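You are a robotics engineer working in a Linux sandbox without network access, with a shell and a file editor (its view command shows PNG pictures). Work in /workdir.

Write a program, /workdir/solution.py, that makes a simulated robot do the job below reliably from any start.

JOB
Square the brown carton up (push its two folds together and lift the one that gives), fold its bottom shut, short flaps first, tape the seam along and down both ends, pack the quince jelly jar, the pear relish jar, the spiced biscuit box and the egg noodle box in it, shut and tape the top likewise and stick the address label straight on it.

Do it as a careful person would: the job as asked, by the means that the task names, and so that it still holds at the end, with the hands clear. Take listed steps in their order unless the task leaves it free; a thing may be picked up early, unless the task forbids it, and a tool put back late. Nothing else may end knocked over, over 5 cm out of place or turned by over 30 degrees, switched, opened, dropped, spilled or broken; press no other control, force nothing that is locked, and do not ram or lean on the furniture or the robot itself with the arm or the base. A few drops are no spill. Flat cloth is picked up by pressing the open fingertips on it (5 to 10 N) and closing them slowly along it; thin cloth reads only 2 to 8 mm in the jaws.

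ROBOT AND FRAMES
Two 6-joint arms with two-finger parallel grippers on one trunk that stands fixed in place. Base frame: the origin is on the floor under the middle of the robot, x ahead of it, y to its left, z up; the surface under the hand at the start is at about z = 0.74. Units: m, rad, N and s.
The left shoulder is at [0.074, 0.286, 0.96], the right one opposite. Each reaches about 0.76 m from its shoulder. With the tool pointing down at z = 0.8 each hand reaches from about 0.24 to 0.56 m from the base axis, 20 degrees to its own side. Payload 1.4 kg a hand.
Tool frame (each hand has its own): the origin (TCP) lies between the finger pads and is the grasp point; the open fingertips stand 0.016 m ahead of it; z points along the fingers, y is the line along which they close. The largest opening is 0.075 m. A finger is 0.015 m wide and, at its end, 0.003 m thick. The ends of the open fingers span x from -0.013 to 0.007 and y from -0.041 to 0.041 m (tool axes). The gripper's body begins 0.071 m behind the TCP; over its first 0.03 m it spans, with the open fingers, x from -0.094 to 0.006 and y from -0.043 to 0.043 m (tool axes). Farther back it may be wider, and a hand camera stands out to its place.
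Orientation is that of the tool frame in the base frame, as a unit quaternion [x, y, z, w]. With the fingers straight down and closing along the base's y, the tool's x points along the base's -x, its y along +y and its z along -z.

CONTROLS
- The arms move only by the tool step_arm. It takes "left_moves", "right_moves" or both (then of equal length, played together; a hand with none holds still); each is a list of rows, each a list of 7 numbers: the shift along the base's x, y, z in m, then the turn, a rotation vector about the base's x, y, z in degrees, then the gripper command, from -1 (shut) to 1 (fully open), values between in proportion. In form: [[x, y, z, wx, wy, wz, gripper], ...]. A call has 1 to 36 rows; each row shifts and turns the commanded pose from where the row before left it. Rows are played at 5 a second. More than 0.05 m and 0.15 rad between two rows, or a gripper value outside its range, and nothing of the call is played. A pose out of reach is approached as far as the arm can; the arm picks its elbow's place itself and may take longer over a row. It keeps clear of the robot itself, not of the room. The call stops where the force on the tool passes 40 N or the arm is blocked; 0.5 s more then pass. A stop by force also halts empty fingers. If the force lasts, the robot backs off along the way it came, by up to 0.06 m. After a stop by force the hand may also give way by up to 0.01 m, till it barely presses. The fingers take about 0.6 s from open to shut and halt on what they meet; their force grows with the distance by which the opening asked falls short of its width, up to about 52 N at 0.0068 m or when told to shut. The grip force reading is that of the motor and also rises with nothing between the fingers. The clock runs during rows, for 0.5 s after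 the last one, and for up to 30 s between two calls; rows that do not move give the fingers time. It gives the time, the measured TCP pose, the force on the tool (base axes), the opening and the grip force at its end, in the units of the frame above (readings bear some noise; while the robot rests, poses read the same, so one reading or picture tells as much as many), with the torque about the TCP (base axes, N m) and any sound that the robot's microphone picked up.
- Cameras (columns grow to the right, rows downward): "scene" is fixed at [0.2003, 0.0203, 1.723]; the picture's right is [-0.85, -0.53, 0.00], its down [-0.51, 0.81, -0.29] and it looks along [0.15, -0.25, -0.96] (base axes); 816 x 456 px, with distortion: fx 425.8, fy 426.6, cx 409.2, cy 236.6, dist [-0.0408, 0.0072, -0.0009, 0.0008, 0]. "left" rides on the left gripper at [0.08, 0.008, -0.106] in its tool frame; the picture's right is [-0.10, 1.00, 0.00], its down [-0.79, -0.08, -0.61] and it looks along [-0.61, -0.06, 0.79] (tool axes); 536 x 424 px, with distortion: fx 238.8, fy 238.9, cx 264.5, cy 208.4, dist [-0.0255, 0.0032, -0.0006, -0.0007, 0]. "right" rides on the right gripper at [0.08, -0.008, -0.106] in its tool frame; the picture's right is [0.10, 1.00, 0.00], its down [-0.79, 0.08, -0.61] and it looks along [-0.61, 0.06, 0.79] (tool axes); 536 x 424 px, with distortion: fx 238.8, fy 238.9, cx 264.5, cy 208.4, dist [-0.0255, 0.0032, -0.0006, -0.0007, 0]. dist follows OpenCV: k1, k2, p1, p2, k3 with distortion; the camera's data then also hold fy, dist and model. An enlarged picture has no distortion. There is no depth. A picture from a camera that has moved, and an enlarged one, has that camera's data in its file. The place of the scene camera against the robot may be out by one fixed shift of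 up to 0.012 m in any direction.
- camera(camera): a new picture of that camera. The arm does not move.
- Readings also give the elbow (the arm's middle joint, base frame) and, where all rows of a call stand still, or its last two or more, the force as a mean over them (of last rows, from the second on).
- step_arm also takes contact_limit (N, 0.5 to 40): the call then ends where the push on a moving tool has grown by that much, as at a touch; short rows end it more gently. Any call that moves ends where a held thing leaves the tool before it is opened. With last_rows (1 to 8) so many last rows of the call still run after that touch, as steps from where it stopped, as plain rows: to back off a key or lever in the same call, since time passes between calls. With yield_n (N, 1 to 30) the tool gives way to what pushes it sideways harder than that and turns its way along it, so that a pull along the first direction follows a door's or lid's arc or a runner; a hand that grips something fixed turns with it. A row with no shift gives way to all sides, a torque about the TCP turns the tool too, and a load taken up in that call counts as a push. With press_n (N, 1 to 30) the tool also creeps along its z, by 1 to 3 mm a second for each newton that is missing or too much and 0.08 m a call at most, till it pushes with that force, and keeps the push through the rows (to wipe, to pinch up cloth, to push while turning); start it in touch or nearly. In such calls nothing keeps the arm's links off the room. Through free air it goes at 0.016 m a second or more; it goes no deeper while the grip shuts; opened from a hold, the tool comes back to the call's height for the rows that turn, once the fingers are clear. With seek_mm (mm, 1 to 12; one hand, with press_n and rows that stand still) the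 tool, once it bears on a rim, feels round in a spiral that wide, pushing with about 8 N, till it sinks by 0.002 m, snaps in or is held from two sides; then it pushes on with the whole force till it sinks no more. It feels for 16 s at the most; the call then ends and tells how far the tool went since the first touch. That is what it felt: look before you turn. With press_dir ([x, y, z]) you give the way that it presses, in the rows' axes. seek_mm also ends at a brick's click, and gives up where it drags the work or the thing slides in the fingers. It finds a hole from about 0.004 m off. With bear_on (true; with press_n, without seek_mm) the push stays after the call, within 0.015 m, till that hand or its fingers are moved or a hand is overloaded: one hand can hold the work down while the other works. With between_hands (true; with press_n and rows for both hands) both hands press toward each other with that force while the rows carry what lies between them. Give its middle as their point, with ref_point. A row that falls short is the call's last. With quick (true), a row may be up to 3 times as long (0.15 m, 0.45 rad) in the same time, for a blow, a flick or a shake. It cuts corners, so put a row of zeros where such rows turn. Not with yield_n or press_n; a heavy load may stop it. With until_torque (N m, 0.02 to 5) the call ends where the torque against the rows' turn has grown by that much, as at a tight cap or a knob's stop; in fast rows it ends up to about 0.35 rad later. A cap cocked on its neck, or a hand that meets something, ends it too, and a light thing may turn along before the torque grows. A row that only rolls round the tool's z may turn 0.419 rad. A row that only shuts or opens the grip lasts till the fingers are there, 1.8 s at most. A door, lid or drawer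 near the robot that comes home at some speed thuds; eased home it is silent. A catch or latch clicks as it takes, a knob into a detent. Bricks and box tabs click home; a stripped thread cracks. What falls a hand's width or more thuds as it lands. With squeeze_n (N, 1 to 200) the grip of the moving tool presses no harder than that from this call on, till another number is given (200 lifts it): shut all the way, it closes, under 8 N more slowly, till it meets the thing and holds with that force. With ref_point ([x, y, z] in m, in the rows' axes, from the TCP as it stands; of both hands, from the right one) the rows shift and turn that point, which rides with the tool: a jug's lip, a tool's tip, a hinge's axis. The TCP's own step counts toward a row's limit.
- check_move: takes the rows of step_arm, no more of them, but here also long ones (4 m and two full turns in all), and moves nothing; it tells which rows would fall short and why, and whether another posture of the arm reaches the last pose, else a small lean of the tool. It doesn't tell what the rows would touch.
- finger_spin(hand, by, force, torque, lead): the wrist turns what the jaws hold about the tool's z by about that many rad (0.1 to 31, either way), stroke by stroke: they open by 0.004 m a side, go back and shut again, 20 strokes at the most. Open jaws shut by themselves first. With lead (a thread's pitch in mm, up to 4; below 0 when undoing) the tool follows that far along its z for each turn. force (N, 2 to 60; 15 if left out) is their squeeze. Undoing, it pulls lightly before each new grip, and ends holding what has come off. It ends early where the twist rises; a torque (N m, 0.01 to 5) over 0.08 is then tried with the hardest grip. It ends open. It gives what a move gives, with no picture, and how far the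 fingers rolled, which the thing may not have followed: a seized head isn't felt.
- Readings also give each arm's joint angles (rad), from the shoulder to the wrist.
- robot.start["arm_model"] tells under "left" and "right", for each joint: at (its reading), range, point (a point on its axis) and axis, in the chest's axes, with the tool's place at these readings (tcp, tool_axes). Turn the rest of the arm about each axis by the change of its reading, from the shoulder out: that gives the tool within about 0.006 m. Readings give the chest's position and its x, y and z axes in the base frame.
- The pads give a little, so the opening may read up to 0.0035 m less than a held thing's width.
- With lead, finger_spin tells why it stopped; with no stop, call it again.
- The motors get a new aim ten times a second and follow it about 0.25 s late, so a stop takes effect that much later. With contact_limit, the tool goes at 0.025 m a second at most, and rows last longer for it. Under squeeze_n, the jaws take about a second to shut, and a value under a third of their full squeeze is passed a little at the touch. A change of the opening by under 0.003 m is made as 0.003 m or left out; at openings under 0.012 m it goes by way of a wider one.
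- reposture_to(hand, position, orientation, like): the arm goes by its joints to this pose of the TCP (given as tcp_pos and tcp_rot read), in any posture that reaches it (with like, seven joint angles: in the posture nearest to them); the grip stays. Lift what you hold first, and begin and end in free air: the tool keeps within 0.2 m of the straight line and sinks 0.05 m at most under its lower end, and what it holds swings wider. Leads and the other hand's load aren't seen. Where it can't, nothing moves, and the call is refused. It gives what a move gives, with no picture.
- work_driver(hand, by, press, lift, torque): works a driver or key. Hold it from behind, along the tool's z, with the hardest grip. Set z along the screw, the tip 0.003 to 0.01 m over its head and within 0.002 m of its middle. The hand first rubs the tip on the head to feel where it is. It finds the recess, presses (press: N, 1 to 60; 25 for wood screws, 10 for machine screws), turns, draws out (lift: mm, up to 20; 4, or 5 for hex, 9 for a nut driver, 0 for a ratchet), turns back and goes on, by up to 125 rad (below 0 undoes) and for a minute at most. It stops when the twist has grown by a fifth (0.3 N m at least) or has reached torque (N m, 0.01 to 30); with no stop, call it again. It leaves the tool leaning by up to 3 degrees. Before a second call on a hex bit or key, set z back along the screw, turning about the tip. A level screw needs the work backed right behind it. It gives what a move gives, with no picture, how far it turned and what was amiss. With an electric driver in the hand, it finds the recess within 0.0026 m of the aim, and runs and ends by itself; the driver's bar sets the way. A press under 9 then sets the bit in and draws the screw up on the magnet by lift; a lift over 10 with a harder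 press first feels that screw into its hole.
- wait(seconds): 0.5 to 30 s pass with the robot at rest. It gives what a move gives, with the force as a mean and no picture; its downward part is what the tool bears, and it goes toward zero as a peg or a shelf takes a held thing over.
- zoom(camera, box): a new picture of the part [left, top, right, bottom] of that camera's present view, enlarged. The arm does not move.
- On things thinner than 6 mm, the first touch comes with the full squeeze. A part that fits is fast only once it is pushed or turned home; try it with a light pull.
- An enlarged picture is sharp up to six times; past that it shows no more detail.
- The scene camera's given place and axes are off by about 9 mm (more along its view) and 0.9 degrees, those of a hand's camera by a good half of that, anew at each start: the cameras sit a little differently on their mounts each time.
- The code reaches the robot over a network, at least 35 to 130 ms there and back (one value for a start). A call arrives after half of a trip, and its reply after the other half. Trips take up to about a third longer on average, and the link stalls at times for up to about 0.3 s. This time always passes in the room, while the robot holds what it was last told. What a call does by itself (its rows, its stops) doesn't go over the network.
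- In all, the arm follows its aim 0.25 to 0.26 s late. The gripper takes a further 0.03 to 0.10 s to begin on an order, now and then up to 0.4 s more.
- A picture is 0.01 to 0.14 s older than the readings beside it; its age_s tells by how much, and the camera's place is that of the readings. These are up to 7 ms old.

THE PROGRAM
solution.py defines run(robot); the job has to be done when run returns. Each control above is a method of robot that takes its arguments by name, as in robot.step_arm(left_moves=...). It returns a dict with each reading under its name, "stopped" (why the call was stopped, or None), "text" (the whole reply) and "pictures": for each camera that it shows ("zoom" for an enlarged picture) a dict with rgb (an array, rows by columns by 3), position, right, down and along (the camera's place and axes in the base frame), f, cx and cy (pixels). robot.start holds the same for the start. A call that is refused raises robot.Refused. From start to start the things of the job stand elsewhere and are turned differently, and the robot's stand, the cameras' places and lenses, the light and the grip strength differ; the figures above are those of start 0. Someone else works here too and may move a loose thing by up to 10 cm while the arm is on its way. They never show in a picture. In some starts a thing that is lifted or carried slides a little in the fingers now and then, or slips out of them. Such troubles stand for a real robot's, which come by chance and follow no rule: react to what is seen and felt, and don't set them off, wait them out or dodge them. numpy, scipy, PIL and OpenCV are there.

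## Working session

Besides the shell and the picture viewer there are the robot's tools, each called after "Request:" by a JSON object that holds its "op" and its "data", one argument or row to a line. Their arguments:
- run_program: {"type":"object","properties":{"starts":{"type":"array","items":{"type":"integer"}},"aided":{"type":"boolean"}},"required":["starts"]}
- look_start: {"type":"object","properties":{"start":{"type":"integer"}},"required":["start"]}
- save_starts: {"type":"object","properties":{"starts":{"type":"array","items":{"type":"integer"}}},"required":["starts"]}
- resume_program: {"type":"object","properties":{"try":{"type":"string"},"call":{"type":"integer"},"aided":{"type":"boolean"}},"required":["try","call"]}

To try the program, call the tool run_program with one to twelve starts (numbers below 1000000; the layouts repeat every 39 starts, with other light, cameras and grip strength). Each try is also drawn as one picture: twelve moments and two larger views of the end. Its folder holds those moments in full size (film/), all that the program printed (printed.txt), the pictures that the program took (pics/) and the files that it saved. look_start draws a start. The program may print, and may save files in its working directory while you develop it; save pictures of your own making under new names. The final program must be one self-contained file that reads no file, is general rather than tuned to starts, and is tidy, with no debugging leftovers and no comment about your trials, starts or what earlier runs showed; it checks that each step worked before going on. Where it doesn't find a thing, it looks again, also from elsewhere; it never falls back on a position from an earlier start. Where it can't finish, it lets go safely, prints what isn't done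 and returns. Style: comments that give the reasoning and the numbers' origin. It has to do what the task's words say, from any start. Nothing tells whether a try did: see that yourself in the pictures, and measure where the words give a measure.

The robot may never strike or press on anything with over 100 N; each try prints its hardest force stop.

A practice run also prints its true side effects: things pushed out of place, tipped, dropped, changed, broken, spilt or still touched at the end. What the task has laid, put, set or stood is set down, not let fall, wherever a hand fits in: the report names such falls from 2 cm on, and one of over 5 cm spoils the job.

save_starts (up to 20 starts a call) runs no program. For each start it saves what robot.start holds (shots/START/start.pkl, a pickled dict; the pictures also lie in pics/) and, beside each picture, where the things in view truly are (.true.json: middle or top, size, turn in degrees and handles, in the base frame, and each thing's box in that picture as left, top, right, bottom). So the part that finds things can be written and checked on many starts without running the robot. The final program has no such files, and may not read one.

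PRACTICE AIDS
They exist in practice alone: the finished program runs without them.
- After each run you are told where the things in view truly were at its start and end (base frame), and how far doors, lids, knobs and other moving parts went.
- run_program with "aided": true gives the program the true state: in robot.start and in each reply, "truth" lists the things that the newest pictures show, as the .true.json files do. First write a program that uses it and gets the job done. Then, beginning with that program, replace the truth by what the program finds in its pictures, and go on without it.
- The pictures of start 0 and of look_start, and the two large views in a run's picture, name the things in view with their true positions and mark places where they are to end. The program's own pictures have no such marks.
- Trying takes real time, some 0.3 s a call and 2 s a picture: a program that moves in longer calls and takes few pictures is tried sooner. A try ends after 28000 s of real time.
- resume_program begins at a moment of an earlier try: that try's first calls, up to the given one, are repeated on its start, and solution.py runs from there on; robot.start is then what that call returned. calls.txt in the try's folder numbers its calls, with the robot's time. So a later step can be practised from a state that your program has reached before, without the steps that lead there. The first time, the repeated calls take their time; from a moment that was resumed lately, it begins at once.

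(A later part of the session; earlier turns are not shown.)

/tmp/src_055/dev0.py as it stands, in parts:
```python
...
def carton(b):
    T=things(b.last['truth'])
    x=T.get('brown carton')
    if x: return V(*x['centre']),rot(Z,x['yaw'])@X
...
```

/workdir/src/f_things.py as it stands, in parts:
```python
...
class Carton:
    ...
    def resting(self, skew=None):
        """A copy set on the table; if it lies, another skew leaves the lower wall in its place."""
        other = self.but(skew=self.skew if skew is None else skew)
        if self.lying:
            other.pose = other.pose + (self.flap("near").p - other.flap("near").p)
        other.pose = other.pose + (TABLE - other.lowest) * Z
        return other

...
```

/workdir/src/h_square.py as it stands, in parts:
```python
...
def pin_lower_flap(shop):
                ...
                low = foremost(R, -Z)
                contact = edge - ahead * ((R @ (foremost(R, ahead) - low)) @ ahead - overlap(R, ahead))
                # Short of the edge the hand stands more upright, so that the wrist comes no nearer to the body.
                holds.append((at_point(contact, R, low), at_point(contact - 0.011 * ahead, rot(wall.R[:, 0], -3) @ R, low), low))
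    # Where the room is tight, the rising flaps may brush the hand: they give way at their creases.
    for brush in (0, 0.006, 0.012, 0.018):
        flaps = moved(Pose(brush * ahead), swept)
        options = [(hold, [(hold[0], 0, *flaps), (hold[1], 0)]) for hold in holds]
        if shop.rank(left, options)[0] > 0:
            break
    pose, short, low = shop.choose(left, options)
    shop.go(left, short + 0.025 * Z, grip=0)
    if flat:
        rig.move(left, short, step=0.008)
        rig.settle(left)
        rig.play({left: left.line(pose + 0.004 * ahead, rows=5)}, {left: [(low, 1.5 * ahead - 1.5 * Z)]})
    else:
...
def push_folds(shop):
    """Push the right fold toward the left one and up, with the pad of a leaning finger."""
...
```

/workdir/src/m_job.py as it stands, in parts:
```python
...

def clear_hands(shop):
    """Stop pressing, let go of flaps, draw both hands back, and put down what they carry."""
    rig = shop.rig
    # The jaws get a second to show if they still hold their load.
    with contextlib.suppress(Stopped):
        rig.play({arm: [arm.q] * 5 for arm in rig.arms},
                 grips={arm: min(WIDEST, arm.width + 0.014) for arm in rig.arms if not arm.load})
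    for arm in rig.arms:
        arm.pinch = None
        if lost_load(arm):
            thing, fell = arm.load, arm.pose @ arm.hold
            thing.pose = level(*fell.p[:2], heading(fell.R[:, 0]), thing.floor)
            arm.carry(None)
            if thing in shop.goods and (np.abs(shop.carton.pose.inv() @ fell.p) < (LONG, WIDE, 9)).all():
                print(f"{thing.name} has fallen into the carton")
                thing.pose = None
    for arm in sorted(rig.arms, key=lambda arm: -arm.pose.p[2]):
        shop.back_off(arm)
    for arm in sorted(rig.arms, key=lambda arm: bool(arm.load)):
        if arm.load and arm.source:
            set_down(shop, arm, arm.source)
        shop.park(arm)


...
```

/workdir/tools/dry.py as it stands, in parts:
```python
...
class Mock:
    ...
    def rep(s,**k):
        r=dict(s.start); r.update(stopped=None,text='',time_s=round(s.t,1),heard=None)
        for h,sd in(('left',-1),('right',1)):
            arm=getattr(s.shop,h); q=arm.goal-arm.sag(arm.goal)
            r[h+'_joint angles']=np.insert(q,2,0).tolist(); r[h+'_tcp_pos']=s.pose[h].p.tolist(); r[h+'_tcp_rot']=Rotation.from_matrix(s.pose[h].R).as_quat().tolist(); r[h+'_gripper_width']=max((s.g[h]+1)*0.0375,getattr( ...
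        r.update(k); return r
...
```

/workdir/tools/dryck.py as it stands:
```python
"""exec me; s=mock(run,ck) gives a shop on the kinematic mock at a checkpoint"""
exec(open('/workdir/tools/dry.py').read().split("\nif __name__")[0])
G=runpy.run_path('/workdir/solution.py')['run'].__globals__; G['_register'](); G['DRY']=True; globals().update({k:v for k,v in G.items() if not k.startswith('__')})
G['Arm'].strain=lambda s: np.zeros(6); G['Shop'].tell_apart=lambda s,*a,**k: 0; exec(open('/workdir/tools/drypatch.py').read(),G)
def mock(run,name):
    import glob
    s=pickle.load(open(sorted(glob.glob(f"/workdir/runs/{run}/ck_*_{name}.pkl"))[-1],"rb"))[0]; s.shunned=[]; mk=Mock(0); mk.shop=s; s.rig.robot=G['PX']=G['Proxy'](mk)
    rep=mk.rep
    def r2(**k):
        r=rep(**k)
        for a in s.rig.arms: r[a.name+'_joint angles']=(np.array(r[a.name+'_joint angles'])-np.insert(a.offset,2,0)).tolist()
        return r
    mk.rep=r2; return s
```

```bash
cd /workdir; export OMP_NUM_THREADS=1; sed -i 's/if shop.rank(left, options)\[0\] > 0:/if shop.rank(left, options)[0] > 0.2:/' src/h_square.py; ./mk.sh exp/s1.py; cat > /tmp/t2.py <<'EOF'
exec(open('/workdir/tools/dryck.py').read())
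Mock.reposture_to=lambda s,**k: s.rep()
print('--50'); s=mock('055_start50','clear_hands'); clear_hands(s); push_folds(s)
s.carton=s.carton.resting(60); push_folds(s)
EOF
python3 /tmp/t2.py 2>&1 | cut -c1-200;  cat /tmp/dry_all.txt; cat src/i_flaps.py
```

```text
built
--50
   AIM left [0. 0. 0. 0. 0. 0.] 
choose r 1.40 #4/8 az=60 tilt=28 x=[-0.9 -0.2 -0.3] 0.0s  <push_folds:1629>
choose l 0.23 #100/602 az=-37 tilt=40 x=[-0.4  0.7 -0.6] 0.3s s0:touch7 0.003, s0:touch5 0.003, s1:mate 0.008 <pin_lower_flap:1599>
NOTE pushed  l: F=[0. 0. 0.] err=[-0.  0. -0.] w=0.0030 r: F=[0. 0. 0.] err=[ 0. -0.  0.] w=0.0750 
choose r 1.40 #6/8 az=49 tilt=36 x=[-0.8 -0.2 -0.5] 0.0s  <push_folds:1629>
choose l 0.41 #149/768 az=-37 tilt=45 x=[-0.2  0.8 -0.6] 0.4s s0:touch7 0.005, s0:touch5 0.005, s0:touch3 0.007 <pin_lower_flap:1599>
NOTE pushed  l: F=[0. 0. 0.] err=[-0.  0. -0.] w=0.0030 r: F=[0. 0. 0.] err=[ 0. -0.  0.] w=0.0750 


# ---------------------------------------------------------------- handling the carton by its flaps

TIPPED = 43
SPRUNG = 40  # where a long flap rests that was folded flat and let go
BACK = Pose(-0.045 * Z)  # a hand's way in to a pinch and out of it


def work_place(shop):
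    """The frame on the table where the carton stands: between the boards, in both hands' reach."""
    board, x = shop.board.pose, max(0.42, shop.front(-0.18) + 0.095)
    y = board.p[1] + (x - board.p[0]) * board.R[1, 1] / board.R[0, 1]
    return level(x, np.clip(-0.18, y - 0.33, y - 0.26), -90, TABLE)


def pinches(alongs, slants, depth=0.014):
    """Poses of a hand in a flap's frame: so far along the free edge, the fingers slanting by so much toward +x."""
    return [Pose((along, 0, FLAP - depth), axes(vec(sin(slant), 0, -cos(slant)), y=sign * Y))
            for along in alongs for slant in slants for sign in (1, -1)]


def tipped(carton, angle):
    """A lying carton with its near end raised by an angle, about the far edge that it rests on."""
    edge = carton.pose @ vec(0, 0, -DEEP - (0.002 if carton.floored else FLAP))
    return carton.but(pose=carton.pose.turned(rot(carton.pose.R[:, 0], -angle), vec(*edge[:2], TABLE)))


def take_flap(shop, arm, side, grips, later, tip=0, mate=True):
    """Pinch a flap with the best of the grips; later(carton) lists the states that the hand will follow.

    With tip, the hand comes from so much above, and its lower finger tips the carton up to suit."""
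    rig = shop.rig

    def closing(grip, share):
        start, end = (tipped(shop.carton, angle).flap(side) for angle in (share * tip, tip))
        edge = vec(grip.p[0], 0, FLAP)
        return Pose(start @ edge + end.R @ (grip.p - edge + (1 - share) * 0.0004 * tip * Y), end.R @ grip.R)

    for _ in range(4):
        now, width = shop.carton.without(side), 0.036 + 0.0005 * tip
        states = [(state.flap(side), state.without(side)) for state in later(tipped(shop.carton, tip))]
        grip = shop.choose(arm, [(grip, [(closing(grip, 0), width, *now), (closing(grip, 0) @ BACK, width, *now)]
                                  + [(frame @ grip, 0, *shapes) for frame, shapes in states]) for grip in grips], mate=mate)
        shop.go(arm, closing(grip, 0) @ BACK, grip=width)
        if shop.carton_moved(**{side: 5}):
            continue
        rig.move(arm, closing(grip, 0), step=0.012)
        rig.settle(arm)
        rig.move(arm, *(closing(grip, share) for share in steps(0, 1, 2 / (8 + tip))), grip=0.008)
        rig.move(arm, arm.target, grip=0, rows=4, squeeze_n=25)
        shop.note("pinch")
        if 0.001 < arm.width < 0.006:
            shop.carton, arm.pinch = tipped(shop.carton, tip), (side, grip)
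            return grip
        let_go(shop, arm)
        shop.see_carton(arm, shift=0.02, **{side: 10})
    raise Trouble(f"the {arm.name} hand does not get hold of the carton's {side} flap")


def let_go(shop, arm, opening=0.025):
    arm.pinch = None
    shop.rig.move(arm, arm.target, grip=opening, rows=3)
    shop.rig.move(arm, arm.target @ BACK, step=0.012)


def swing(shop, arm, angle, press=3):
    """Turn the pinched flap about its crease, pressing down so that the light carton stays put."""
    side, grip = arm.pinch
    angles = steps(shop.carton.folds[side], angle, 7)
    shop.rig.move(arm, *(shop.carton.flap(side, each) @ grip for each in angles), force=-press * Z)
    shop.carton = shop.carton.but(**{side: angle})


def leaning(carton, angle):
    """A standing carton leaning toward the robot by an angle, about the near edge that it rests on."""
    edge = carton.flap("near").p
    return carton.but(pose=carton.pose.turned(rot(carton.pose.R[:, 0], angle), vec(*edge[:2], TABLE)))


def stand_up(shop, place):
    """Lift the lying carton by its upper flap, and stand it on a place with that flap up."""
    rig, right = shop.rig, shop.right

    def carried(carton, count=3):
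        """The wrist cannot point straight down so far out. So it lands the carton leaning, and bends the flap to right it."""
        end = carton.but(pose=place).resting()
        states = [(carton.but(pose=carton.pose.toward(leaning(end, 16).pose, share)), share) for share in steps(0, 1, 1 / count)]
        return ([state.but(pose=state.pose + (TABLE - state.lowest + 0.025 * sin(180 * share) ** 0.5) * Z) for state, share in states]
                + [leaning(end, angle).but(far=12 - 0.75 * angle) for angle in steps(16, 0, 40 / count)])

    if not shop.carton.lying:
        return
    shop.maybe = [shop.carton.but(pose=place).resting(), shop.carton]
    middle = -WIDE * sin(shop.carton.skew)  # over its centre of mass, or it would swing in the jaws
    grip = take_flap(shop, right, "far", pinches([middle], range(-40, 41, 10)), carried, TIPPED)
    rig.move(right, *(state.flap("far") @ grip for state in carried(shop.carton, 16)))
    rig.move(right, right.target, force=-1.5 * Z, rows=2)
    shop.carton = shop.maybe[0]
    shop.note("stood")
    rig.move(right, right.target + 0.01 * shop.carton.pose.R[:, 1], grip=0.055, rows=8)
    let_go(shop, right, 0.055)
    if shop.see_carton(shop.left, guesses=shop.maybe, shift=0.012, skew=4, far=5).lying:
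        raise Trouble("the carton does not stand")


def take_short(shop, side, skews=()):
    """The right hand pinches a short flap toward its near end, so that it can then bend it and skew the carton."""
    sign = 1 if side == "right" else -1
    grips = pinches([0.04 * sign, 0.03 * sign, 0.02 * sign], range(0, -41 * sign, -10 * sign), 0.012)
    placed_at = shop.carton.but(pose=work_place(shop)).resting() if skews else shop.carton
    return take_flap(shop, shop.right, side, grips, lambda carton: [placed_at.but(skew=skew) for skew in skews]
                     + [placed_at.but(skew=0, **{side: angle}) for angle in (28, 56)])


def at_work(shop):
    off = work_place(shop).inv() @ shop.carton.pose
    return norm(off.p[:2]) < 0.012 and abs(heading(off.R[:, 0])) < 4


def draw_to_work(shop, skews=(0,)):
    """Draw the standing carton onto the work place by its right flap, which the hand then still holds."""
    right = shop.right
    take_short(shop, "right", skews)
    for _ in range(3):
        if at_work(shop):
            break
        start, end = shop.carton, shop.carton.but(pose=work_place(shop)).resting()
        shop.maybe = [start.but(pose=start.pose.toward(end.pose, share)) for share in (1, 0.5, 0)]
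        lag = start.flap("right").inv() @ right.target
        shop.rig.move(right, *(start.but(pose=start.pose.toward(end.pose, share)).flap("right") @ lag
                               for share in steps(0, 1, 0.15)), step=0.012)
        shop.see_carton(guesses=[end], skew=0.01 if end.floored else 3, right=3)


def square_up(shop):
    """Skew the standing carton the other way, till it springs back to square and no farther."""
    rig, left, right = shop.rig, shop.left, shop.right
    skews = (20, 0, -25, -46)
    draw_to_work(shop, (*skews, -58))
    shop.maybe = [shop.carton.but(skew=skew) for skew in (0, 20, 40, -20)]

    def shear(skew):
        states = [shop.carton.but(skew=each) for each in steps(shop.carton.skew, skew, 6)]
        rig.play({arm: [arm.solve(state.flap(arm.pinch[0]) @ arm.pinch[1]) for state in states] for arm in rig.arms})
        rig.settle(left, right, within=0.003)
        shop.carton = states[-1]

    # The creases yield beyond some 40 degrees, take their set within seconds, and end at 45.
    for seconds in (8, 12, 16, 20):
        if abs(shop.carton.skew) < 3:
            break
        take_flap(shop, left, "near", pinches((0.06, 0.04, 0.02), range(-70, -39, 5), 0.012),
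                  lambda carton: [carton.but(skew=skew) for skew in skews], mate=False)
        back = shop.carton.skew < 0
        shear(45 if back else -45)
        rig.move(right, right.target.turned(rot(Z, 0 if back else 12), right.target.p), rows=3)
        shop.note("over")
        rig.robot.wait(seconds=1 if back else seconds)
        shear(0)
        left.pinch = None
        rig.move(left, left.target, grip=0.04, rows=4)
        rig.move(left, left.target + 0.04 * Z, step=0.015)
        shop.park(left)
        shop.see_carton(left, skew=5)
    if abs(shop.carton.skew) > 6:
        raise Trouble("the carton does not stay square")


def start_folds(shop):
    """Bend the short flaps in between the long ones. Pushed from upright, they would catch on their edges."""
    right = shop.right
    if not right.pinch and not at_work(shop):
        draw_to_work(shop)
    for side in ("right", "left"):
        shop.maybe = [shop.carton, shop.carton.but(**{side: 25})]
        if shop.carton.folds[side] < 12:
            if not right.pinch:
                take_short(shop, side)
            swing(shop, right, 56, 4)
            shop.note("prefold")
            swing(shop, right, 26, 2)
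        if right.pinch:
            let_go(shop, right)
        if shop.see_carton(skew=2, **{side: 10}).folds[side] < 10:
            raise Trouble(f"the {side} flap does not stay bent")


def side_pinches(side):
    """The left hand's pinches at the left end of a long flap, from where it can fold it."""
    sign = 1 if side == "far" else -1
    return pinches([-0.082 * sign, -0.075 * sign], [slant * sign for slant in (40, 50, 60, 70, 80)], 0.018)


def on_flap(carton, side, angle, R, at, along, out=0.055, gap=0.0):
    """The pose with axes R whose point at lies on a flap's outer face, so far along and out from its crease."""
    return at_point(carton.flap(side, angle) @ vec(along, SHEET / 2 + gap, out), R, at)


def over_far_half(carton):
    """The right hand's axes on the flaps: leaning away from the robot, it leaves the near flap room to pass."""
    return carton.pose.R @ axes(vec(0, sin(24), -cos(24)), x=-Y)


def press_shorts(shop):
    """Push both short flaps flat, one against the other, and leave them under the right hand's two fingers."""
    rig, left, right = shop.rig, shop.left, shop.right
    outer = vec(-0.001, -0.038, TIP[2])

    def by_right(angle, gap=0.0):
        # On its way the fingertip slips some 4 mm toward the crease, so it is aimed that much beyond its place.
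        return on_flap(shop.carton, "right", angle, over_far_half(shop.carton), outer, -0.02, 0.061, gap)

    def by_left(angle, gap=0.0, key=None):
        azimuth, tilt, roll, along = key or chosen
        R = lean(heading(shop.carton.pose.R[:, 0]) + azimuth, tilt, roll)
        return on_flap(shop.carton, "left", angle, R, foremost(R, -shop.carton.flap("left", angle).R[:, 1]), along, 0.045, gap)

    for _ in range(4):
        longs = [shop.carton.leaf(side) for side in ("near", "far")]
        keys = itertools.product((-10, 0, 10, 20), (40, 50, 60, 70), (-30, 0, 30), (-0.03, -0.015, 0))
        chosen = shop.choose(left, [(key, [(by_left(angle, gap, key), 0, *longs) for angle, gap in ((25, 0.015), (55, 0), (92, 0))])
                                    for key in keys], mate=[shop.mate(left, by_right(90), WIDEST)])
        shop.go(right, by_right(shop.carton.folds["right"], 0.015), grip=WIDEST)
        shop.go(left, by_left(shop.carton.folds["left"], 0.015), grip=0)
        if not shop.carton_moved(left=5, right=5):
            break
    paths, forces = {}, {}
    # From 44 degrees on the left flap goes first, or its edge would meet the right hand's inner finger.
    for arm, side, by, at in ((left, "left", by_left, TIP), (right, "right", by_right, outer)):
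        rest = shop.carton.folds[side]
        halfway = max(rest - 5, 44)
        angles = np.interp(steps(-0.15, 1, 0.04), (0, 0.25, 0.55, 0.65, 1),
                           (rest - 5, halfway, *[92 if arm is left else halfway] * 2, 92))
        paths[arm] = [arm.solve(by(angle)) for angle in angles]
        forces[arm] = [(at, -np.interp(angle - rest, (0, 30), (0, 2.5)) * shop.carton.flap(side, angle).R[:, 1]) for angle in angles]
    rig.play(paths, forces)
    shop.note("shorts")
    rig.play({right: [right.goal], left: left.line(left.target + 0.02 * Z, rows=3)}, {right: (TIP, -4.5 * Z)})
    rig.move(left, left.target + 0.03 * Z - 0.07 * shop.carton.pose.R[:, 0])
    rig.settle(right)
    shop.carton = shop.carton.but(left=90, right=90)
    # Each finger overlaps its flap by 11 mm; a flap that is 5 degrees short of flat bars the long ones.
    off = shop.see_carton(skew=2, left=10, right=10).pose.inv() @ right.tip
    log('OFF', off.round(4))
    if abs(off[0]) > 0.007 or off[2] > 0.007:
        raise Trouble("the short flaps are not flat")


def fold_long(shop, side):
    """Fold a long flap nearly flat by its left end, which the left hand then still holds."""
    left, rest, grips = shop.left, shop.carton.folds[side], side_pinches(side)
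    # The farther it is folded, the lower the wrist comes down over the label's feeder.
    options = [(grip, [(shop.carton.flap(side, 75) @ grip, 0, *shop.carton.without(side))]) for grip in grips]
    end = 75 if shop.rank(left, options)[0] > 0.6 else 67
    take_flap(shop, left, side, grips, lambda carton: [carton.but(**{side: angle}) for angle in (40, end)])
    swing(shop, left, max(rest, 36))
    shop.note("part")
    if norm(left.pose.p - left.target.p) > 0.012:
        swing(shop, left, rest, 0)
        let_go(shop, left)
        raise Trouble(f"a short flap bars the {side} one")
    swing(shop, left, end)
    shop.note("folded")


def folding_states(carton):
    """How the flaps stand when they are let go, stage by stage."""
    return [carton.but(**dict(zip(SIDES, folds))) for folds in (
        (52, 52, 0, 0), (25, 25, 0, 0), (52, 30, 0, 0), (88, 88, SPRUNG, 0), (88, 88, SPRUNG, SPRUNG), (88, 88, 62, 62))]


def fold_shut(shop):
    """Fold both long flaps over the short ones, which they then lock down even where they spring back."""
    rig, left, right = shop.rig, shop.left, shop.right
    if shop.carton.folds["far"] > 20:
        hold_longs(shop)
        return
    if shop.carton.folds["near"] < 20:
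        shop.maybe = folding_states(shop.carton)[:3]
        press_shorts(shop)
    shop.maybe = folding_states(shop.carton)[:4]
    fold_long(shop, "near")
    # The right hand changes from the short flaps to the near one, which now holds them down.
    R = over_far_half(shop.carton)
    nearly, flat = (on_flap(shop.carton, "near", angle, R, foremost(R, -Z), -0.05, 0.045)
                    for angle in (shop.carton.folds["near"] - 2, 90))
    if right.force:
        rig.move(right, right.target + 0.05 * Z, step=0.02)
        rig.move(right, nearly + 0.03 * Z, grip=0)
    else:
        shop.go(right, nearly + 0.03 * Z, grip=0)
    rig.move(right, nearly, force=-2 * Z, step=0.01)
    let_go(shop, left, 0.012)
    rig.move(right, flat, force=-8 * Z, rows=4)
    shop.carton = shop.carton.but(near=90)
    shop.see_carton(near=5)
    shop.maybe = folding_states(shop.carton)[3:]
    fold_long(shop, "far")
    swing(shop, left, 45, 1)
    let_go(shop, left)
    shop.see_carton(far=10)
    hold_longs(shop)


def sprung_states(carton):
    """The carton with its long flaps flat, and as they may rise when they are not held."""
    return [carton.but(left=90, right=90, near=near, far=far) for near, far in ((90, 90), (70, 70), (45, 45), (90, 50), (50, 90))]


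def seen_flat(shop):
    flat = min(shop.see_carton(guesses=sprung_states(shop.carton), near=3, far=3).folds.values()) > 80
    if flat:
        shop.carton = sprung_states(shop.carton)[0]
    return flat


def hold_longs(shop):
    """Come down on the long flaps with a finger on each, and follow them till they are flat."""
    rig, left, carton = shop.rig, shop.left, shop.carton

    def hand(R, share):
        near, far = (carton.flap(side, share * 90 + (1 - share) * carton.folds[side]) @ vec(0, SHEET / 2, 0.048) for side in ("near", "far"))
        point = vec(*(near + far)[:2] / 2, max(near[2], far[2])) - 0.045 * carton.pose.R[:, 0]
        return at_point(point, R, vec(0.006, 0, TIP[2])), min(WIDEST, norm((far - near)[:2]) - 0.004)

    R = shop.choose(left, [(R, [(*hand(R, 1), *carton.walls), (hand(R, 0)[0] + 0.035 * Z, WIDEST)])
                           for R in (lean(heading(carton.pose.R[:, 0]), tilt) for tilt in (45, 55, 65, 72))])
    shop.go(left, hand(R, 0)[0] + 0.035 * Z, grip=hand(R, 0)[1] + 0.004 * (carton.folds["near"] > 80))
    rig.settle(left)
    rig.move(left, hand(R, 0)[0], step=0.01)
    rig.move(left, *(hand(R, share)[0] for share in steps(0, 1, 0.12)), grip=hand(R, 1)[1], force=-8 * Z)
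    shop.carton = carton.but(near=90, far=90)
    if shop.right.force:
        rig.move(shop.right, shop.right.target @ Pose(-0.08 * Z), step=0.02)
    shop.note("held")
    if left.pose.p[2] < left.target.p[2] - 0.015:
        shop.maybe = folding_states(carton)
        raise Trouble("the long flaps are not under the left hand")
    if not seen_flat(shop):
        raise Trouble("the left hand does not hold the long flaps flat")
```

```bash
cd /workdir; cat src/j_tape.py
```

```text
# ---------------------------------------------------------------- picking up and setting down

def lost_load(arm):
    return arm.load and abs(arm.width - arm.girth) > 0.006


def check_load(arm):
    if lost_load(arm):
        raise Trouble(f"{arm.load.name} has slipped")


def pick_up(shop, arm, thing, grip, width, squeeze, lift, twist=0):
    """Take a thing that is so wide by a grip (the tool's pose in its frame); False if it has to be tried anew.

    The hand may come turned by twist about the upright, as the jaws turn a light thing square to them."""
    rig, opening = shop.rig, min(WIDEST, width + 0.026)

    def hand(back=0.0):
        return thing.pose @ Pose(R=rot(Z, twist)) @ grip @ Pose(-back * Z)

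    shop.go(arm, hand(0.055), grip=opening)
    if not shop.find(thing, arm):
        return False
    if norm(arm.pose.p - hand().p) > 0.07:
        shop.go(arm, hand(0.055))
    rig.move(arm, hand(0.03), step=0.015)
    rig.settle(arm)
    rig.move(arm, hand(), step=0.01)
    rig.settle(arm)
    # Shut at full speed, a finger that meets the thing first would strike it.
    rig.move(arm, arm.target, grip=width - 0.004, rows=7, squeeze_n=squeeze)
    rig.move(arm, arm.target, grip=0, rows=3)
    shop.note("grip", thing.pose.p)
    if abs(arm.width - width) < 0.006:
        # The jaws centre it and turn it square to them; the hand's other errors stay.
        arm.carry(thing, grip.inv() + (arm.pose.inv() @ hand().p) * (1, 0, 1))
        arm.source, arm.girth, thing.pose = hand() @ grip.inv(), arm.width, None
        rig.move(arm, arm.target, rows=2)
        rig.move(arm, arm.target + lift * Z, step=0.012)
        check_load(arm)
        return True
    rig.move(arm, arm.target, grip=opening, rows=5)
    rig.move(arm, arm.target @ Pose(-0.055 * Z), step=0.015)
    shop.find(thing, arm)
    return False


def set_down(shop, arm, pose, above=0.05):
    """Lower the held thing onto its place, let that take the weight, and let go."""
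    rig, thing, tool = shop.rig, arm.load, pose @ arm.hold.inv()
    shop.go(arm, tool + above * Z)
    check_load(arm)
    rig.settle(arm)
    rig.move(arm, tool + 0.01 * Z, step=0.015)
    rig.move(arm, tool, step=0.004)
    arm.carry(None)
    thing.pose, thing.floor = pose, pose.p[2]
    rig.play({arm: [arm.goal] * 3})
    arm.grip = arm.width - 0.004
    shop.note("down", thing.pose.p)
    rig.move(arm, tool, grip=min(WIDEST, arm.width + 0.024), rows=7)
    rig.move(arm, tool @ Pose(-0.055 * Z), step=0.015)


# ---------------------------------------------------------------- the tape gun
# Only with the tool's x toward the roller can the wrist lean the gun as far as the work needs.
# The wrist does not roll far enough to take it so as it lies, so it is turned on its board first.

HANDLE = 0.024
WORKING = Pose((-0.057, -0.0175, 0.027), axes(-Z, x=X))
TURNING = [Pose((-0.08, -0.0175, 0.027), rot(Y, -tilt) @ axes(-Z, x=-X)) for tilt in (0, 15, 30)]


def grasp_stations(pose, grip):
    return [(pose @ grip, 0.05), (pose @ grip @ Pose(-0.055 * Z), 0.05), (pose @ grip + 0.03 * Z, 0.05)]


def swing_gun(shop):
    """A gun that has fallen out of reach is swung about its heavy roll, till its handle points at the robot."""
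    right, gun = shop.right, shop.gun
    hub = gun.pose @ vec(*HUB, 0)
    by = float(np.clip(wrap(bearing(right, hub) - gun.place[2]), -60, 60))

    def hand(R, share, gap=0.0):
        frame, side = gun.pose.turned(rot(Z, by * share), hub), math.copysign(1, by)
        return at_point(frame @ vec(-0.125, side * (HANDLE / 2 + 0.005 + gap) - 0.0175, 0.02), R, TIP)

    leans = (lean(bearing(right, hub) + azimuth, tilt, roll) for azimuth in (-40, 0, 40) for tilt in (10, 25, 40, 50) for roll in (-90, 0, 90))
    R = shop.choose(right, [(R, [(hand(R, 0, 0.015), 0, *gun.shapes), (hand(R, 0, 0.015) + 0.05 * Z, 0), (hand(R, 1), 0)]) for R in leans],
                    shop.all(gun, shop.gun_board))
    shop.go(right, hand(R, 0, 0.015) + 0.05 * Z, grip=0)
    shop.rig.move(right, hand(R, 0, 0.015), *(hand(R, share) for share in np.linspace(0, 1, 7)), hand(R, 1, 0.02), step=0.008)
    shop.rig.move(right, right.target + 0.06 * Z)
    gun.pose = gun.pose.turned(rot(Z, 0.8 * by), hub)
    shop.find(gun, right)


def shift_gun(shop, places, then=()):
    """Lay the gun on the best of the places, where the grips then will be within reach."""
    right, gun, boxes = shop.right, shop.gun, shop.all(shop.gun, shop.gun_board)
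    grips = [grip for grip in [*TURNING, WORKING] if shop.rank(right, [(grip, grasp_stations(gun.pose, grip))], boxes)[0] > 0]
    if not grips:
        return swing_gun(shop)
    grip, place = shop.choose(right, [((grip, place), grasp_stations(gun.pose, grip) + [station for each in (grip, *then)
                                                                                      for station in grasp_stations(place, each)])
                                      for grip in grips for place in places], boxes)
    if pick_up(shop, right, gun, grip, HANDLE, 200, 0.025):
        set_down(shop, right, place, 0.025)


def take_gun(shop):
    right, gun, board = shop.right, shop.gun, shop.gun_board.pose
    if right.load:
        return
    shop.find(gun, right)
    shop.gun_home = shop.gun_home or gun.pose
    for _ in range(6):
        if gun.floor < BOARD or min(right.room(inverse(1, pose)) for pose, _ in grasp_stations(gun.pose, WORKING)) < 0.05:
            shift_gun(shop, [level(*(board @ (along * Y))[:2], yaw, BOARD) @ Pose(-vec(*HUB, 0))
                             for yaw in range(20, 76, 5) for along in (-0.06, -0.03, 0, 0.03, 0.06)], [WORKING])
        elif pick_up(shop, right, gun, WORKING, HANDLE, 200, 0.07):
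            return
    raise Trouble("the right hand does not get hold of the tape gun")


def lay_gun_down(shop):
    if shop.right.load:
        set_down(shop, shop.right, shop.right.source)


def return_gun(shop):
    for _ in range(4):
        shop.find(shop.gun, shop.right)
        off = shop.gun_home.inv() @ shop.gun.pose
        if norm(off.p) < 0.02 and abs(heading(off.R[:, 0])) < 12:
            return
        shift_gun(shop, [shop.gun_home])
    raise Trouble("the tape gun is not back in its place")


# ---------------------------------------------------------------- taping
# A station of the roller is its x and z in the rim's frame, how far the gun leans from level
# toward the right, and the force along x and z. Tape sticks where the roller presses with 3 N
# or more; it rips as it comes off the roll, and snaps on the blade as the gun is lifted away.

ON_TOP, ON_END = SHEET / 2 + 0.01, LONG + SHEET + 0.01
TOP_LEAN, END_LEAN = 60, 116


def gun_hand(shop, x, z, tilt):
    return shop.carton.pose @ Pose((x, 0, z), rot(Y, tilt) @ rot(X, 90)) @ Pose(-ROLLER) @ shop.right.hold.inv()


def roll(shop, *stations):
    """Take the roller from the first station through the others; True if tape came off."""
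    right, rows = shop.right, []
    for start, end in zip(np.array(stations), np.array(stations[1:])):
        count = max(2, (np.abs(end - start) / (0.008, 0.008, 5, 2, 2)).max())
        rows += [start + share * (end - start) for share in steps(0, 1, 1 / count)]
    shop.rig.play({right: [right.solve(gun_hand(shop, *row[:3])) for row in rows]},
                  {right: [(right.hold @ ROLLER, shop.carton.pose.R @ vec(row[3], 0, row[4])) for row in rows]})
    log('ROLL', np.round(stations[-1], 3), (shop.carton.pose.inv() @ (right.pose @ right.hold @ ROLLER)).round(3), (right.felt(right.hold @ ROLLER) @ shop.carton.pose.R).round(1))
    return "rip" in shop.rig.heard


def bring_gun(shop, x, z, tilt):
    """Hold the roller at a station, and look how the gun lies in the jaws."""
    shop.go(shop.right, gun_hand(shop, x, z, tilt))
    check_load(shop.right)
    shop.see_held(shop.right)
    shop.rig.move(shop.right, gun_hand(shop, x, z, tilt), rows=2)
    shop.rig.settle(shop.right)


def cut(shop, x, tilt):
    roll(shop, (x, ON_TOP, tilt, 0, -7), (x, ON_TOP, tilt, 0, 0), (x, ON_TOP + 0.02, tilt, 0, 0))
    shop.rig.move(shop.right, gun_hand(shop, x, 0.08, tilt), gun_hand(shop, x + 0.12, 0.11, tilt), step=0.016)


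def tape_seam(shop):
    """Roll tape along the seam; the left hand makes way once the roller holds the flaps down."""
    rig, left = shop.rig, shop.left
    start, end = LONG - 0.009, 0.006 - LONG
    shop.maybe = sprung_states(shop.carton)
    take_gun(shop)
    if not left.force:
        hold_longs(shop)
    bring_gun(shop, start, ON_TOP + 0.02, TOP_LEAN)
    roll(shop, (start, ON_TOP + 0.02, TOP_LEAN, 0, 0), (start, ON_TOP, TOP_LEAN, 0, 0), (start, ON_TOP, TOP_LEAN, 0, -8),
         (0.04, ON_TOP, TOP_LEAN, 0, -8))
    rig.move(left, left.target, force=-2 * Z, rows=3)
    rig.move(left, left.target + 0.015 * Z, left.target + 0.03 * Z - 0.12 * shop.carton.pose.R[:, 0], rows=3)
    shop.park(left)
    taped = roll(shop, (0.04, ON_TOP, TOP_LEAN, 0, -8), (end, ON_TOP, TOP_LEAN - 15, 0, -7))
    cut(shop, end, TOP_LEAN - 15)
    shop.go(shop.right, gun_hand(shop, ON_END + 0.04, 0.03, END_LEAN))
    shop.note("seam")
    if not taped:
        raise Trouble("no tape came off along the seam")
    for turned in (0, 45):
        shop.face(left, shop.carton.pose @ (-LONG / 2 * X), 0.16, turned)
        if seen_flat(shop):
            return
    raise Trouble("the tape does not hold the long flaps flat")


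def brace(shop):
    """Straddle the upper left edge: one finger holds the carton down, the other backs its end wall."""
    rig, left, rim = shop.rig, shop.left, shop.carton.pose
    options = []
    for tilt in (35, 45, 55, 62):
        for sign in (1, -1):
            for askew in (0, 10, 20):
                R = rot(Z, askew) @ axes(X * sin(tilt) - Z * cos(tilt), x=sign * Y)
                pose = rim @ at_point(vec(0.02 * cos(tilt) - LONG - SHEET, 0, SHEET / 2 - 0.02 * sin(tilt)), R, TIP)
                options.append((pose, [(pose, 0.04, *shop.carton.shapes), (pose @ BACK, 0.04)]))
    pose = shop.choose(left, options)
    shop.go(left, pose @ BACK, grip=0.04)
    if shop.carton_moved():
        return brace(shop)
    rig.move(left, pose + 0.008 * Z - 0.008 * rim.R[:, 0], step=0.012)
    rig.settle(left)
    rig.move(left, pose - 0.003 * rim.R[:, 0], force=-2 * Z, rows=4)
    rig.move(left, pose, force=-7 * Z + 1.5 * rim.R[:, 0], rows=4)


def tape_end(shop):
    """Roll tape up the right end wall, and on over the seam's tape."""
    rig, left = shop.rig, shop.left
    low, high, start = -0.048, -0.008, LONG - 0.007
    turn_to_work(shop)
    take_gun(shop)
    shop.go(shop.right, gun_hand(shop, ON_END + 0.04, 0.03, END_LEAN))
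    brace(shop)
    shop.see_carton()
    bring_gun(shop, ON_END + 0.015, low, END_LEAN)
    roll(shop, (ON_END + 0.015, low, END_LEAN, 0, 0), (ON_END, low, END_LEAN, -2, 0))
    rig.play({left: [left.goal]}, {left: (TIP, -7 * Z + 3.5 * shop.carton.pose.R[:, 0])})
    taped = [roll(shop, (ON_END, low, END_LEAN, -2, 0), (ON_END, low, END_LEAN, -5.5, 0))]
    taped += [roll(shop, (ON_END, a, END_LEAN, -5.5, 0), (ON_END, b, END_LEAN, -5.5, 0))
              for a, b in itertools.pairwise(np.linspace(low, high, 5))]
    shop.note("wall")
    roll(shop, (ON_END, high, END_LEAN, -5.5, 0), (ON_END, high, END_LEAN, -2, 0))
    rig.play({left: [left.goal]}, {left: (TIP, -7 * Z)})
    roll(shop, (ON_END, high, END_LEAN, -2, 0), (ON_END + 0.008, high, END_LEAN, 0, 0), (ON_END + 0.006, ON_TOP + 0.012, END_LEAN - 15, 0, 0),
         (start, ON_TOP + 0.014, TOP_LEAN, 0, 0))
    shop.see_carton()
    roll(shop, (start, ON_TOP + 0.014, TOP_LEAN, 0, 0), (start, ON_TOP, TOP_LEAN, 0, 0), (start, ON_TOP, TOP_LEAN, 0, -7),
         (0.05, ON_TOP, TOP_LEAN, 0, -7))
    cut(shop, 0.05, TOP_LEAN)
    rig.move(left, left.target, rows=3)
    rig.move(left, left.target @ BACK, step=0.012)
    shop.note("end")
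    if sum(taped) < 2:
        raise Trouble("the tape has not stuck to the end wall")


# ---------------------------------------------------------------- turning the carton with both hands

def choose_both(shop, options, stations):
    """The best option for each hand, where stations(arm, option) lists their stations side by side."""
    left, right = shop.rig.arms
    keys = {right: shop.choose(right, [(key, stations(right, key)) for key in options(right)], mate=False)}
    mates = [shop.mate(left, pose, width) for pose, width, *_ in stations(right, keys[right])]
    return keys | {left: shop.choose(left, [(key, stations(left, key)) for key in options(left)], mate=mates)}


def swivel(shop, wall, by):
    """Clamp the shut carton between a fingertip of each hand, and slide it onto the work place, turned
    clockwise by so much. wall is the direction, in the carton's own axes, of the right hand's side."""
    rig, deep = shop.rig, SHEET + (WIDE if wall % 180 else LONG)
    # Set off by 10 degrees, the squeeze does most of the turning, and the slippery fingers still do not slide.
    offset = 0.18 * deep * np.clip(by / 30, -1, 1)

    def state(share):
        start = shop.carton.pose
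        return shop.carton.but(pose=Pose(start.p + share * (work_place(shop).p - start.p) * (1, 1, 0), rot(Z, -by * share) @ start.R))

    def inward(arm, share):
        return -arm.side * state(share).pose.R @ rot(Z, wall) @ X

    def hand(arm, key, share, gap=0.0):
        frame = state(share).pose @ Pose(R=rot(Z, wall))
        R = rot(Z, heading(frame.R[:, 0]) * key[1]) @ key[0]
        return at_point(frame @ vec(arm.side * (deep + gap), -arm.side * offset, -0.016), R, foremost(R, inward(arm, share)))

    def options(arm):
        return [(lean(arm.side * azimuth, tilt, roll), follows) for azimuth in range(0, 121, 30)
                for tilt in ((30, 45, 60) if arm is shop.left else (2, 8, 15, 25))
                for roll in range(-180, 180, 30) for follows in (0, 0.5, 1)]

    states = [(share, gap, state(share).shapes) for share, gap in ((0, 0), (1, 0), (0.33, 0), (0.67, 0), (0, 0.012), (1, 0.012))]
    keys = choose_both(shop, options, lambda arm, key: [(hand(arm, key, share, gap), 0, *shapes) for share, gap, shapes in states])
    shop.go_both(lambda arm: hand(arm, keys[arm], 0, 0.012), 0)
    if shop.carton_moved():
        return
    shop.maybe = [state(share) for share in (1, 0.8, 0.6, 0.4, 0.2, 0)]
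    rig.settle(*rig.arms)
    rig.play({arm: arm.line(hand(arm, keys[arm], 0), rows=5) for arm in rig.arms})
    rows = [(0, squeeze) for squeeze in (1, 2, 3, 4.5, 4.5)] + [(share, 4.5) for share in steps(0, 1, 4 / max(40, by))]
    rows += [(1, squeeze) for squeeze in (4.5, 4.5, 4.5, 3, 1.5, 0)]
    rig.play({arm: [arm.solve(hand(arm, keys[arm], share)) for share, _ in rows] for arm in rig.arms},
             {arm: [(TIP, squeeze * inward(arm, share)) for share, squeeze in rows] for arm in rig.arms})
    shop.note("swivelled")
    rig.play({arm: arm.line(hand(arm, keys[arm], 1, 0.012), rows=3) for arm in rig.arms})
    for arm in rig.arms:
        shop.back_off(arm)
    shop.see_carton(guesses=shop.maybe, shift=0.012)
    shop.maybe = []


def turn_to_work(shop, beyond=0):
    """Swivel the shut carton till it stands on the work place, or turned clockwise beyond that."""
    for tries in range(6):
        off = work_place(shop).inv() @ shop.carton.pose
        to_go = wrap(heading(off.R[:, 0]) + beyond - 135) + 135
        if abs(to_go) < 7 + tries and norm(off.p[:2]) < 0.02 + 0.005 * tries:
            return
        lay_gun_down(shop)
        # The right hand can bear on a wall that faces between straight ahead and 120 degrees to the right.
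        spare = {wall: wrap(heading(shop.carton.pose.R[:, 0]) + wall) + 120 for wall in (0, 90, 180, 270)}
        # The fingers slip along the walls, so a mere shift needs the walls that lie across it.
        across = {wall: abs(off.p @ off.R @ rot(Z, wall) @ X) * (abs(to_go) < 15) for wall in spare}
        wall = min((wall for wall in spare if -5 < spare[wall] < 130 + min(0, to_go)),
                   key=lambda wall: (max(0, to_go - spare[wall]), -across[wall], spare[wall]))
        swivel(shop, wall, min(to_go, spare[wall]))
    raise Trouble("the carton does not turn")


def change_ends(shop):
    """Count the other end as the right one, which is the only one that the gun can reach."""
    shop.carton = shop.carton.but(pose=shop.carton.pose @ Pose(R=rot(Z, 180)))


def lay_over(shop):
    """Clamp the standing carton by its ends, and lay it on its far wall with the open end toward the robot.

    Each hand is open and bears with the pad of its outer finger, as the fingers' backs are slippery.
    They hold it toward the wall that has to come up, so that its own weight helps it over."""
    rig, pivot, place = shop.rig, vec(0, -0.032, -0.045), work_place(shop)

    def state(share):
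        R = shop.carton.pose.toward(lying.pose, share).R
        moving = shop.carton.but(pose=at_point((1 - share) * (shop.carton.pose @ pivot) + share * (lying.pose @ pivot), R, pivot))
        return moving.but(pose=moving.pose + (TABLE - moving.lowest + 0.006 * sin(180 * share) ** 0.5) * Z)

    def hand(arm, key, share, gap=0.0):
        frame, (R, follows) = frames[share], key
        R = frame.R @ rot(X, max(0, 90 * share - follows)) @ R
        pad = vec(0, np.sign(arm.side * R[:, 1] @ frame.R[:, 0]) * WIDEST / 2, TIP[2])
        return at_point(frame @ (pivot + arm.side * (LONG + SHEET + gap) * X), R, pad)

    def both(shares, gap, squeeze, press=0):
        rig.play({arm: arm.line(*(hand(arm, keys[arm], share, gap) for share in shares)) for arm in rig.arms},
                 {arm: (TIP, -arm.side * squeeze * place.R[:, 0] - press * Z) for arm in rig.arms})

    def options(arm):
        # At these slants the inner finger stays 1 cm or more off the near wall.
        return [(rot(X, raised) @ axes(-arm.side * X * cos(slant) - Z * sin(slant), x=sign * Y), follows)
                for slant, raised in ((30, 55), (30, 70), (38, 60), (38, 75), (45, 70), (45, 85)) for sign in (1, -1) for follows in (55, 70)]

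    if shop.carton.floored:
        return
    lying = shop.carton.but(pose=place @ Pose(0.075 * Y, rot(X, -90)))
    lying = lying.but(pose=lying.pose + (TABLE - lying.lowest) * Z)
    shop.maybe = [Carton(lying.pose @ Pose(-DEEP * Z, rot(X, 180)), -lying.skew, floored=True), shop.carton]
    shares = np.linspace(0, 1, 21)
    for _ in range(4):
        frames = {share: state(share).pose for share in shares}
        states = [(share, gap, state(share).shapes) for share, gap in ((0, 0.02), (1, 0.02), *((share, 0) for share in shares[::5]))]
        keys = choose_both(shop, options, lambda arm, key: [(hand(arm, key, share, gap), WIDEST, *shapes) for share, gap, shapes in states])
        shop.go_both(lambda arm: hand(arm, keys[arm], 0, 0.02), WIDEST)
        if not shop.carton_moved():
            break
    rig.settle(*rig.arms)
    for gap in (0.005, 0):
        both([0] * 3, gap, 0)
    both([0] * 4, 0, 6)
    shop.note("clamped")
    for k in range(1, 21, 4):  # in stages, for the carton to follow
        both(shares[k:k + 4], 0, 6)
    both([1] * 3, 0, 6, 1.5)
    shop.note("laid")
    both([1] * 3, 0, 0)
    both([1] * 3, 0.02, 0)
    shop.carton = shop.maybe[0]
    shop.park(shop.left)
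    if not shop.see_carton(shop.right, guesses=shop.maybe, shift=0.012).floored:
        raise Trouble("the carton has not gone over")
```

```bash
cd /workdir; sleep 200; cat /tmp/dry_all.txt
```

```text
(no output)
```

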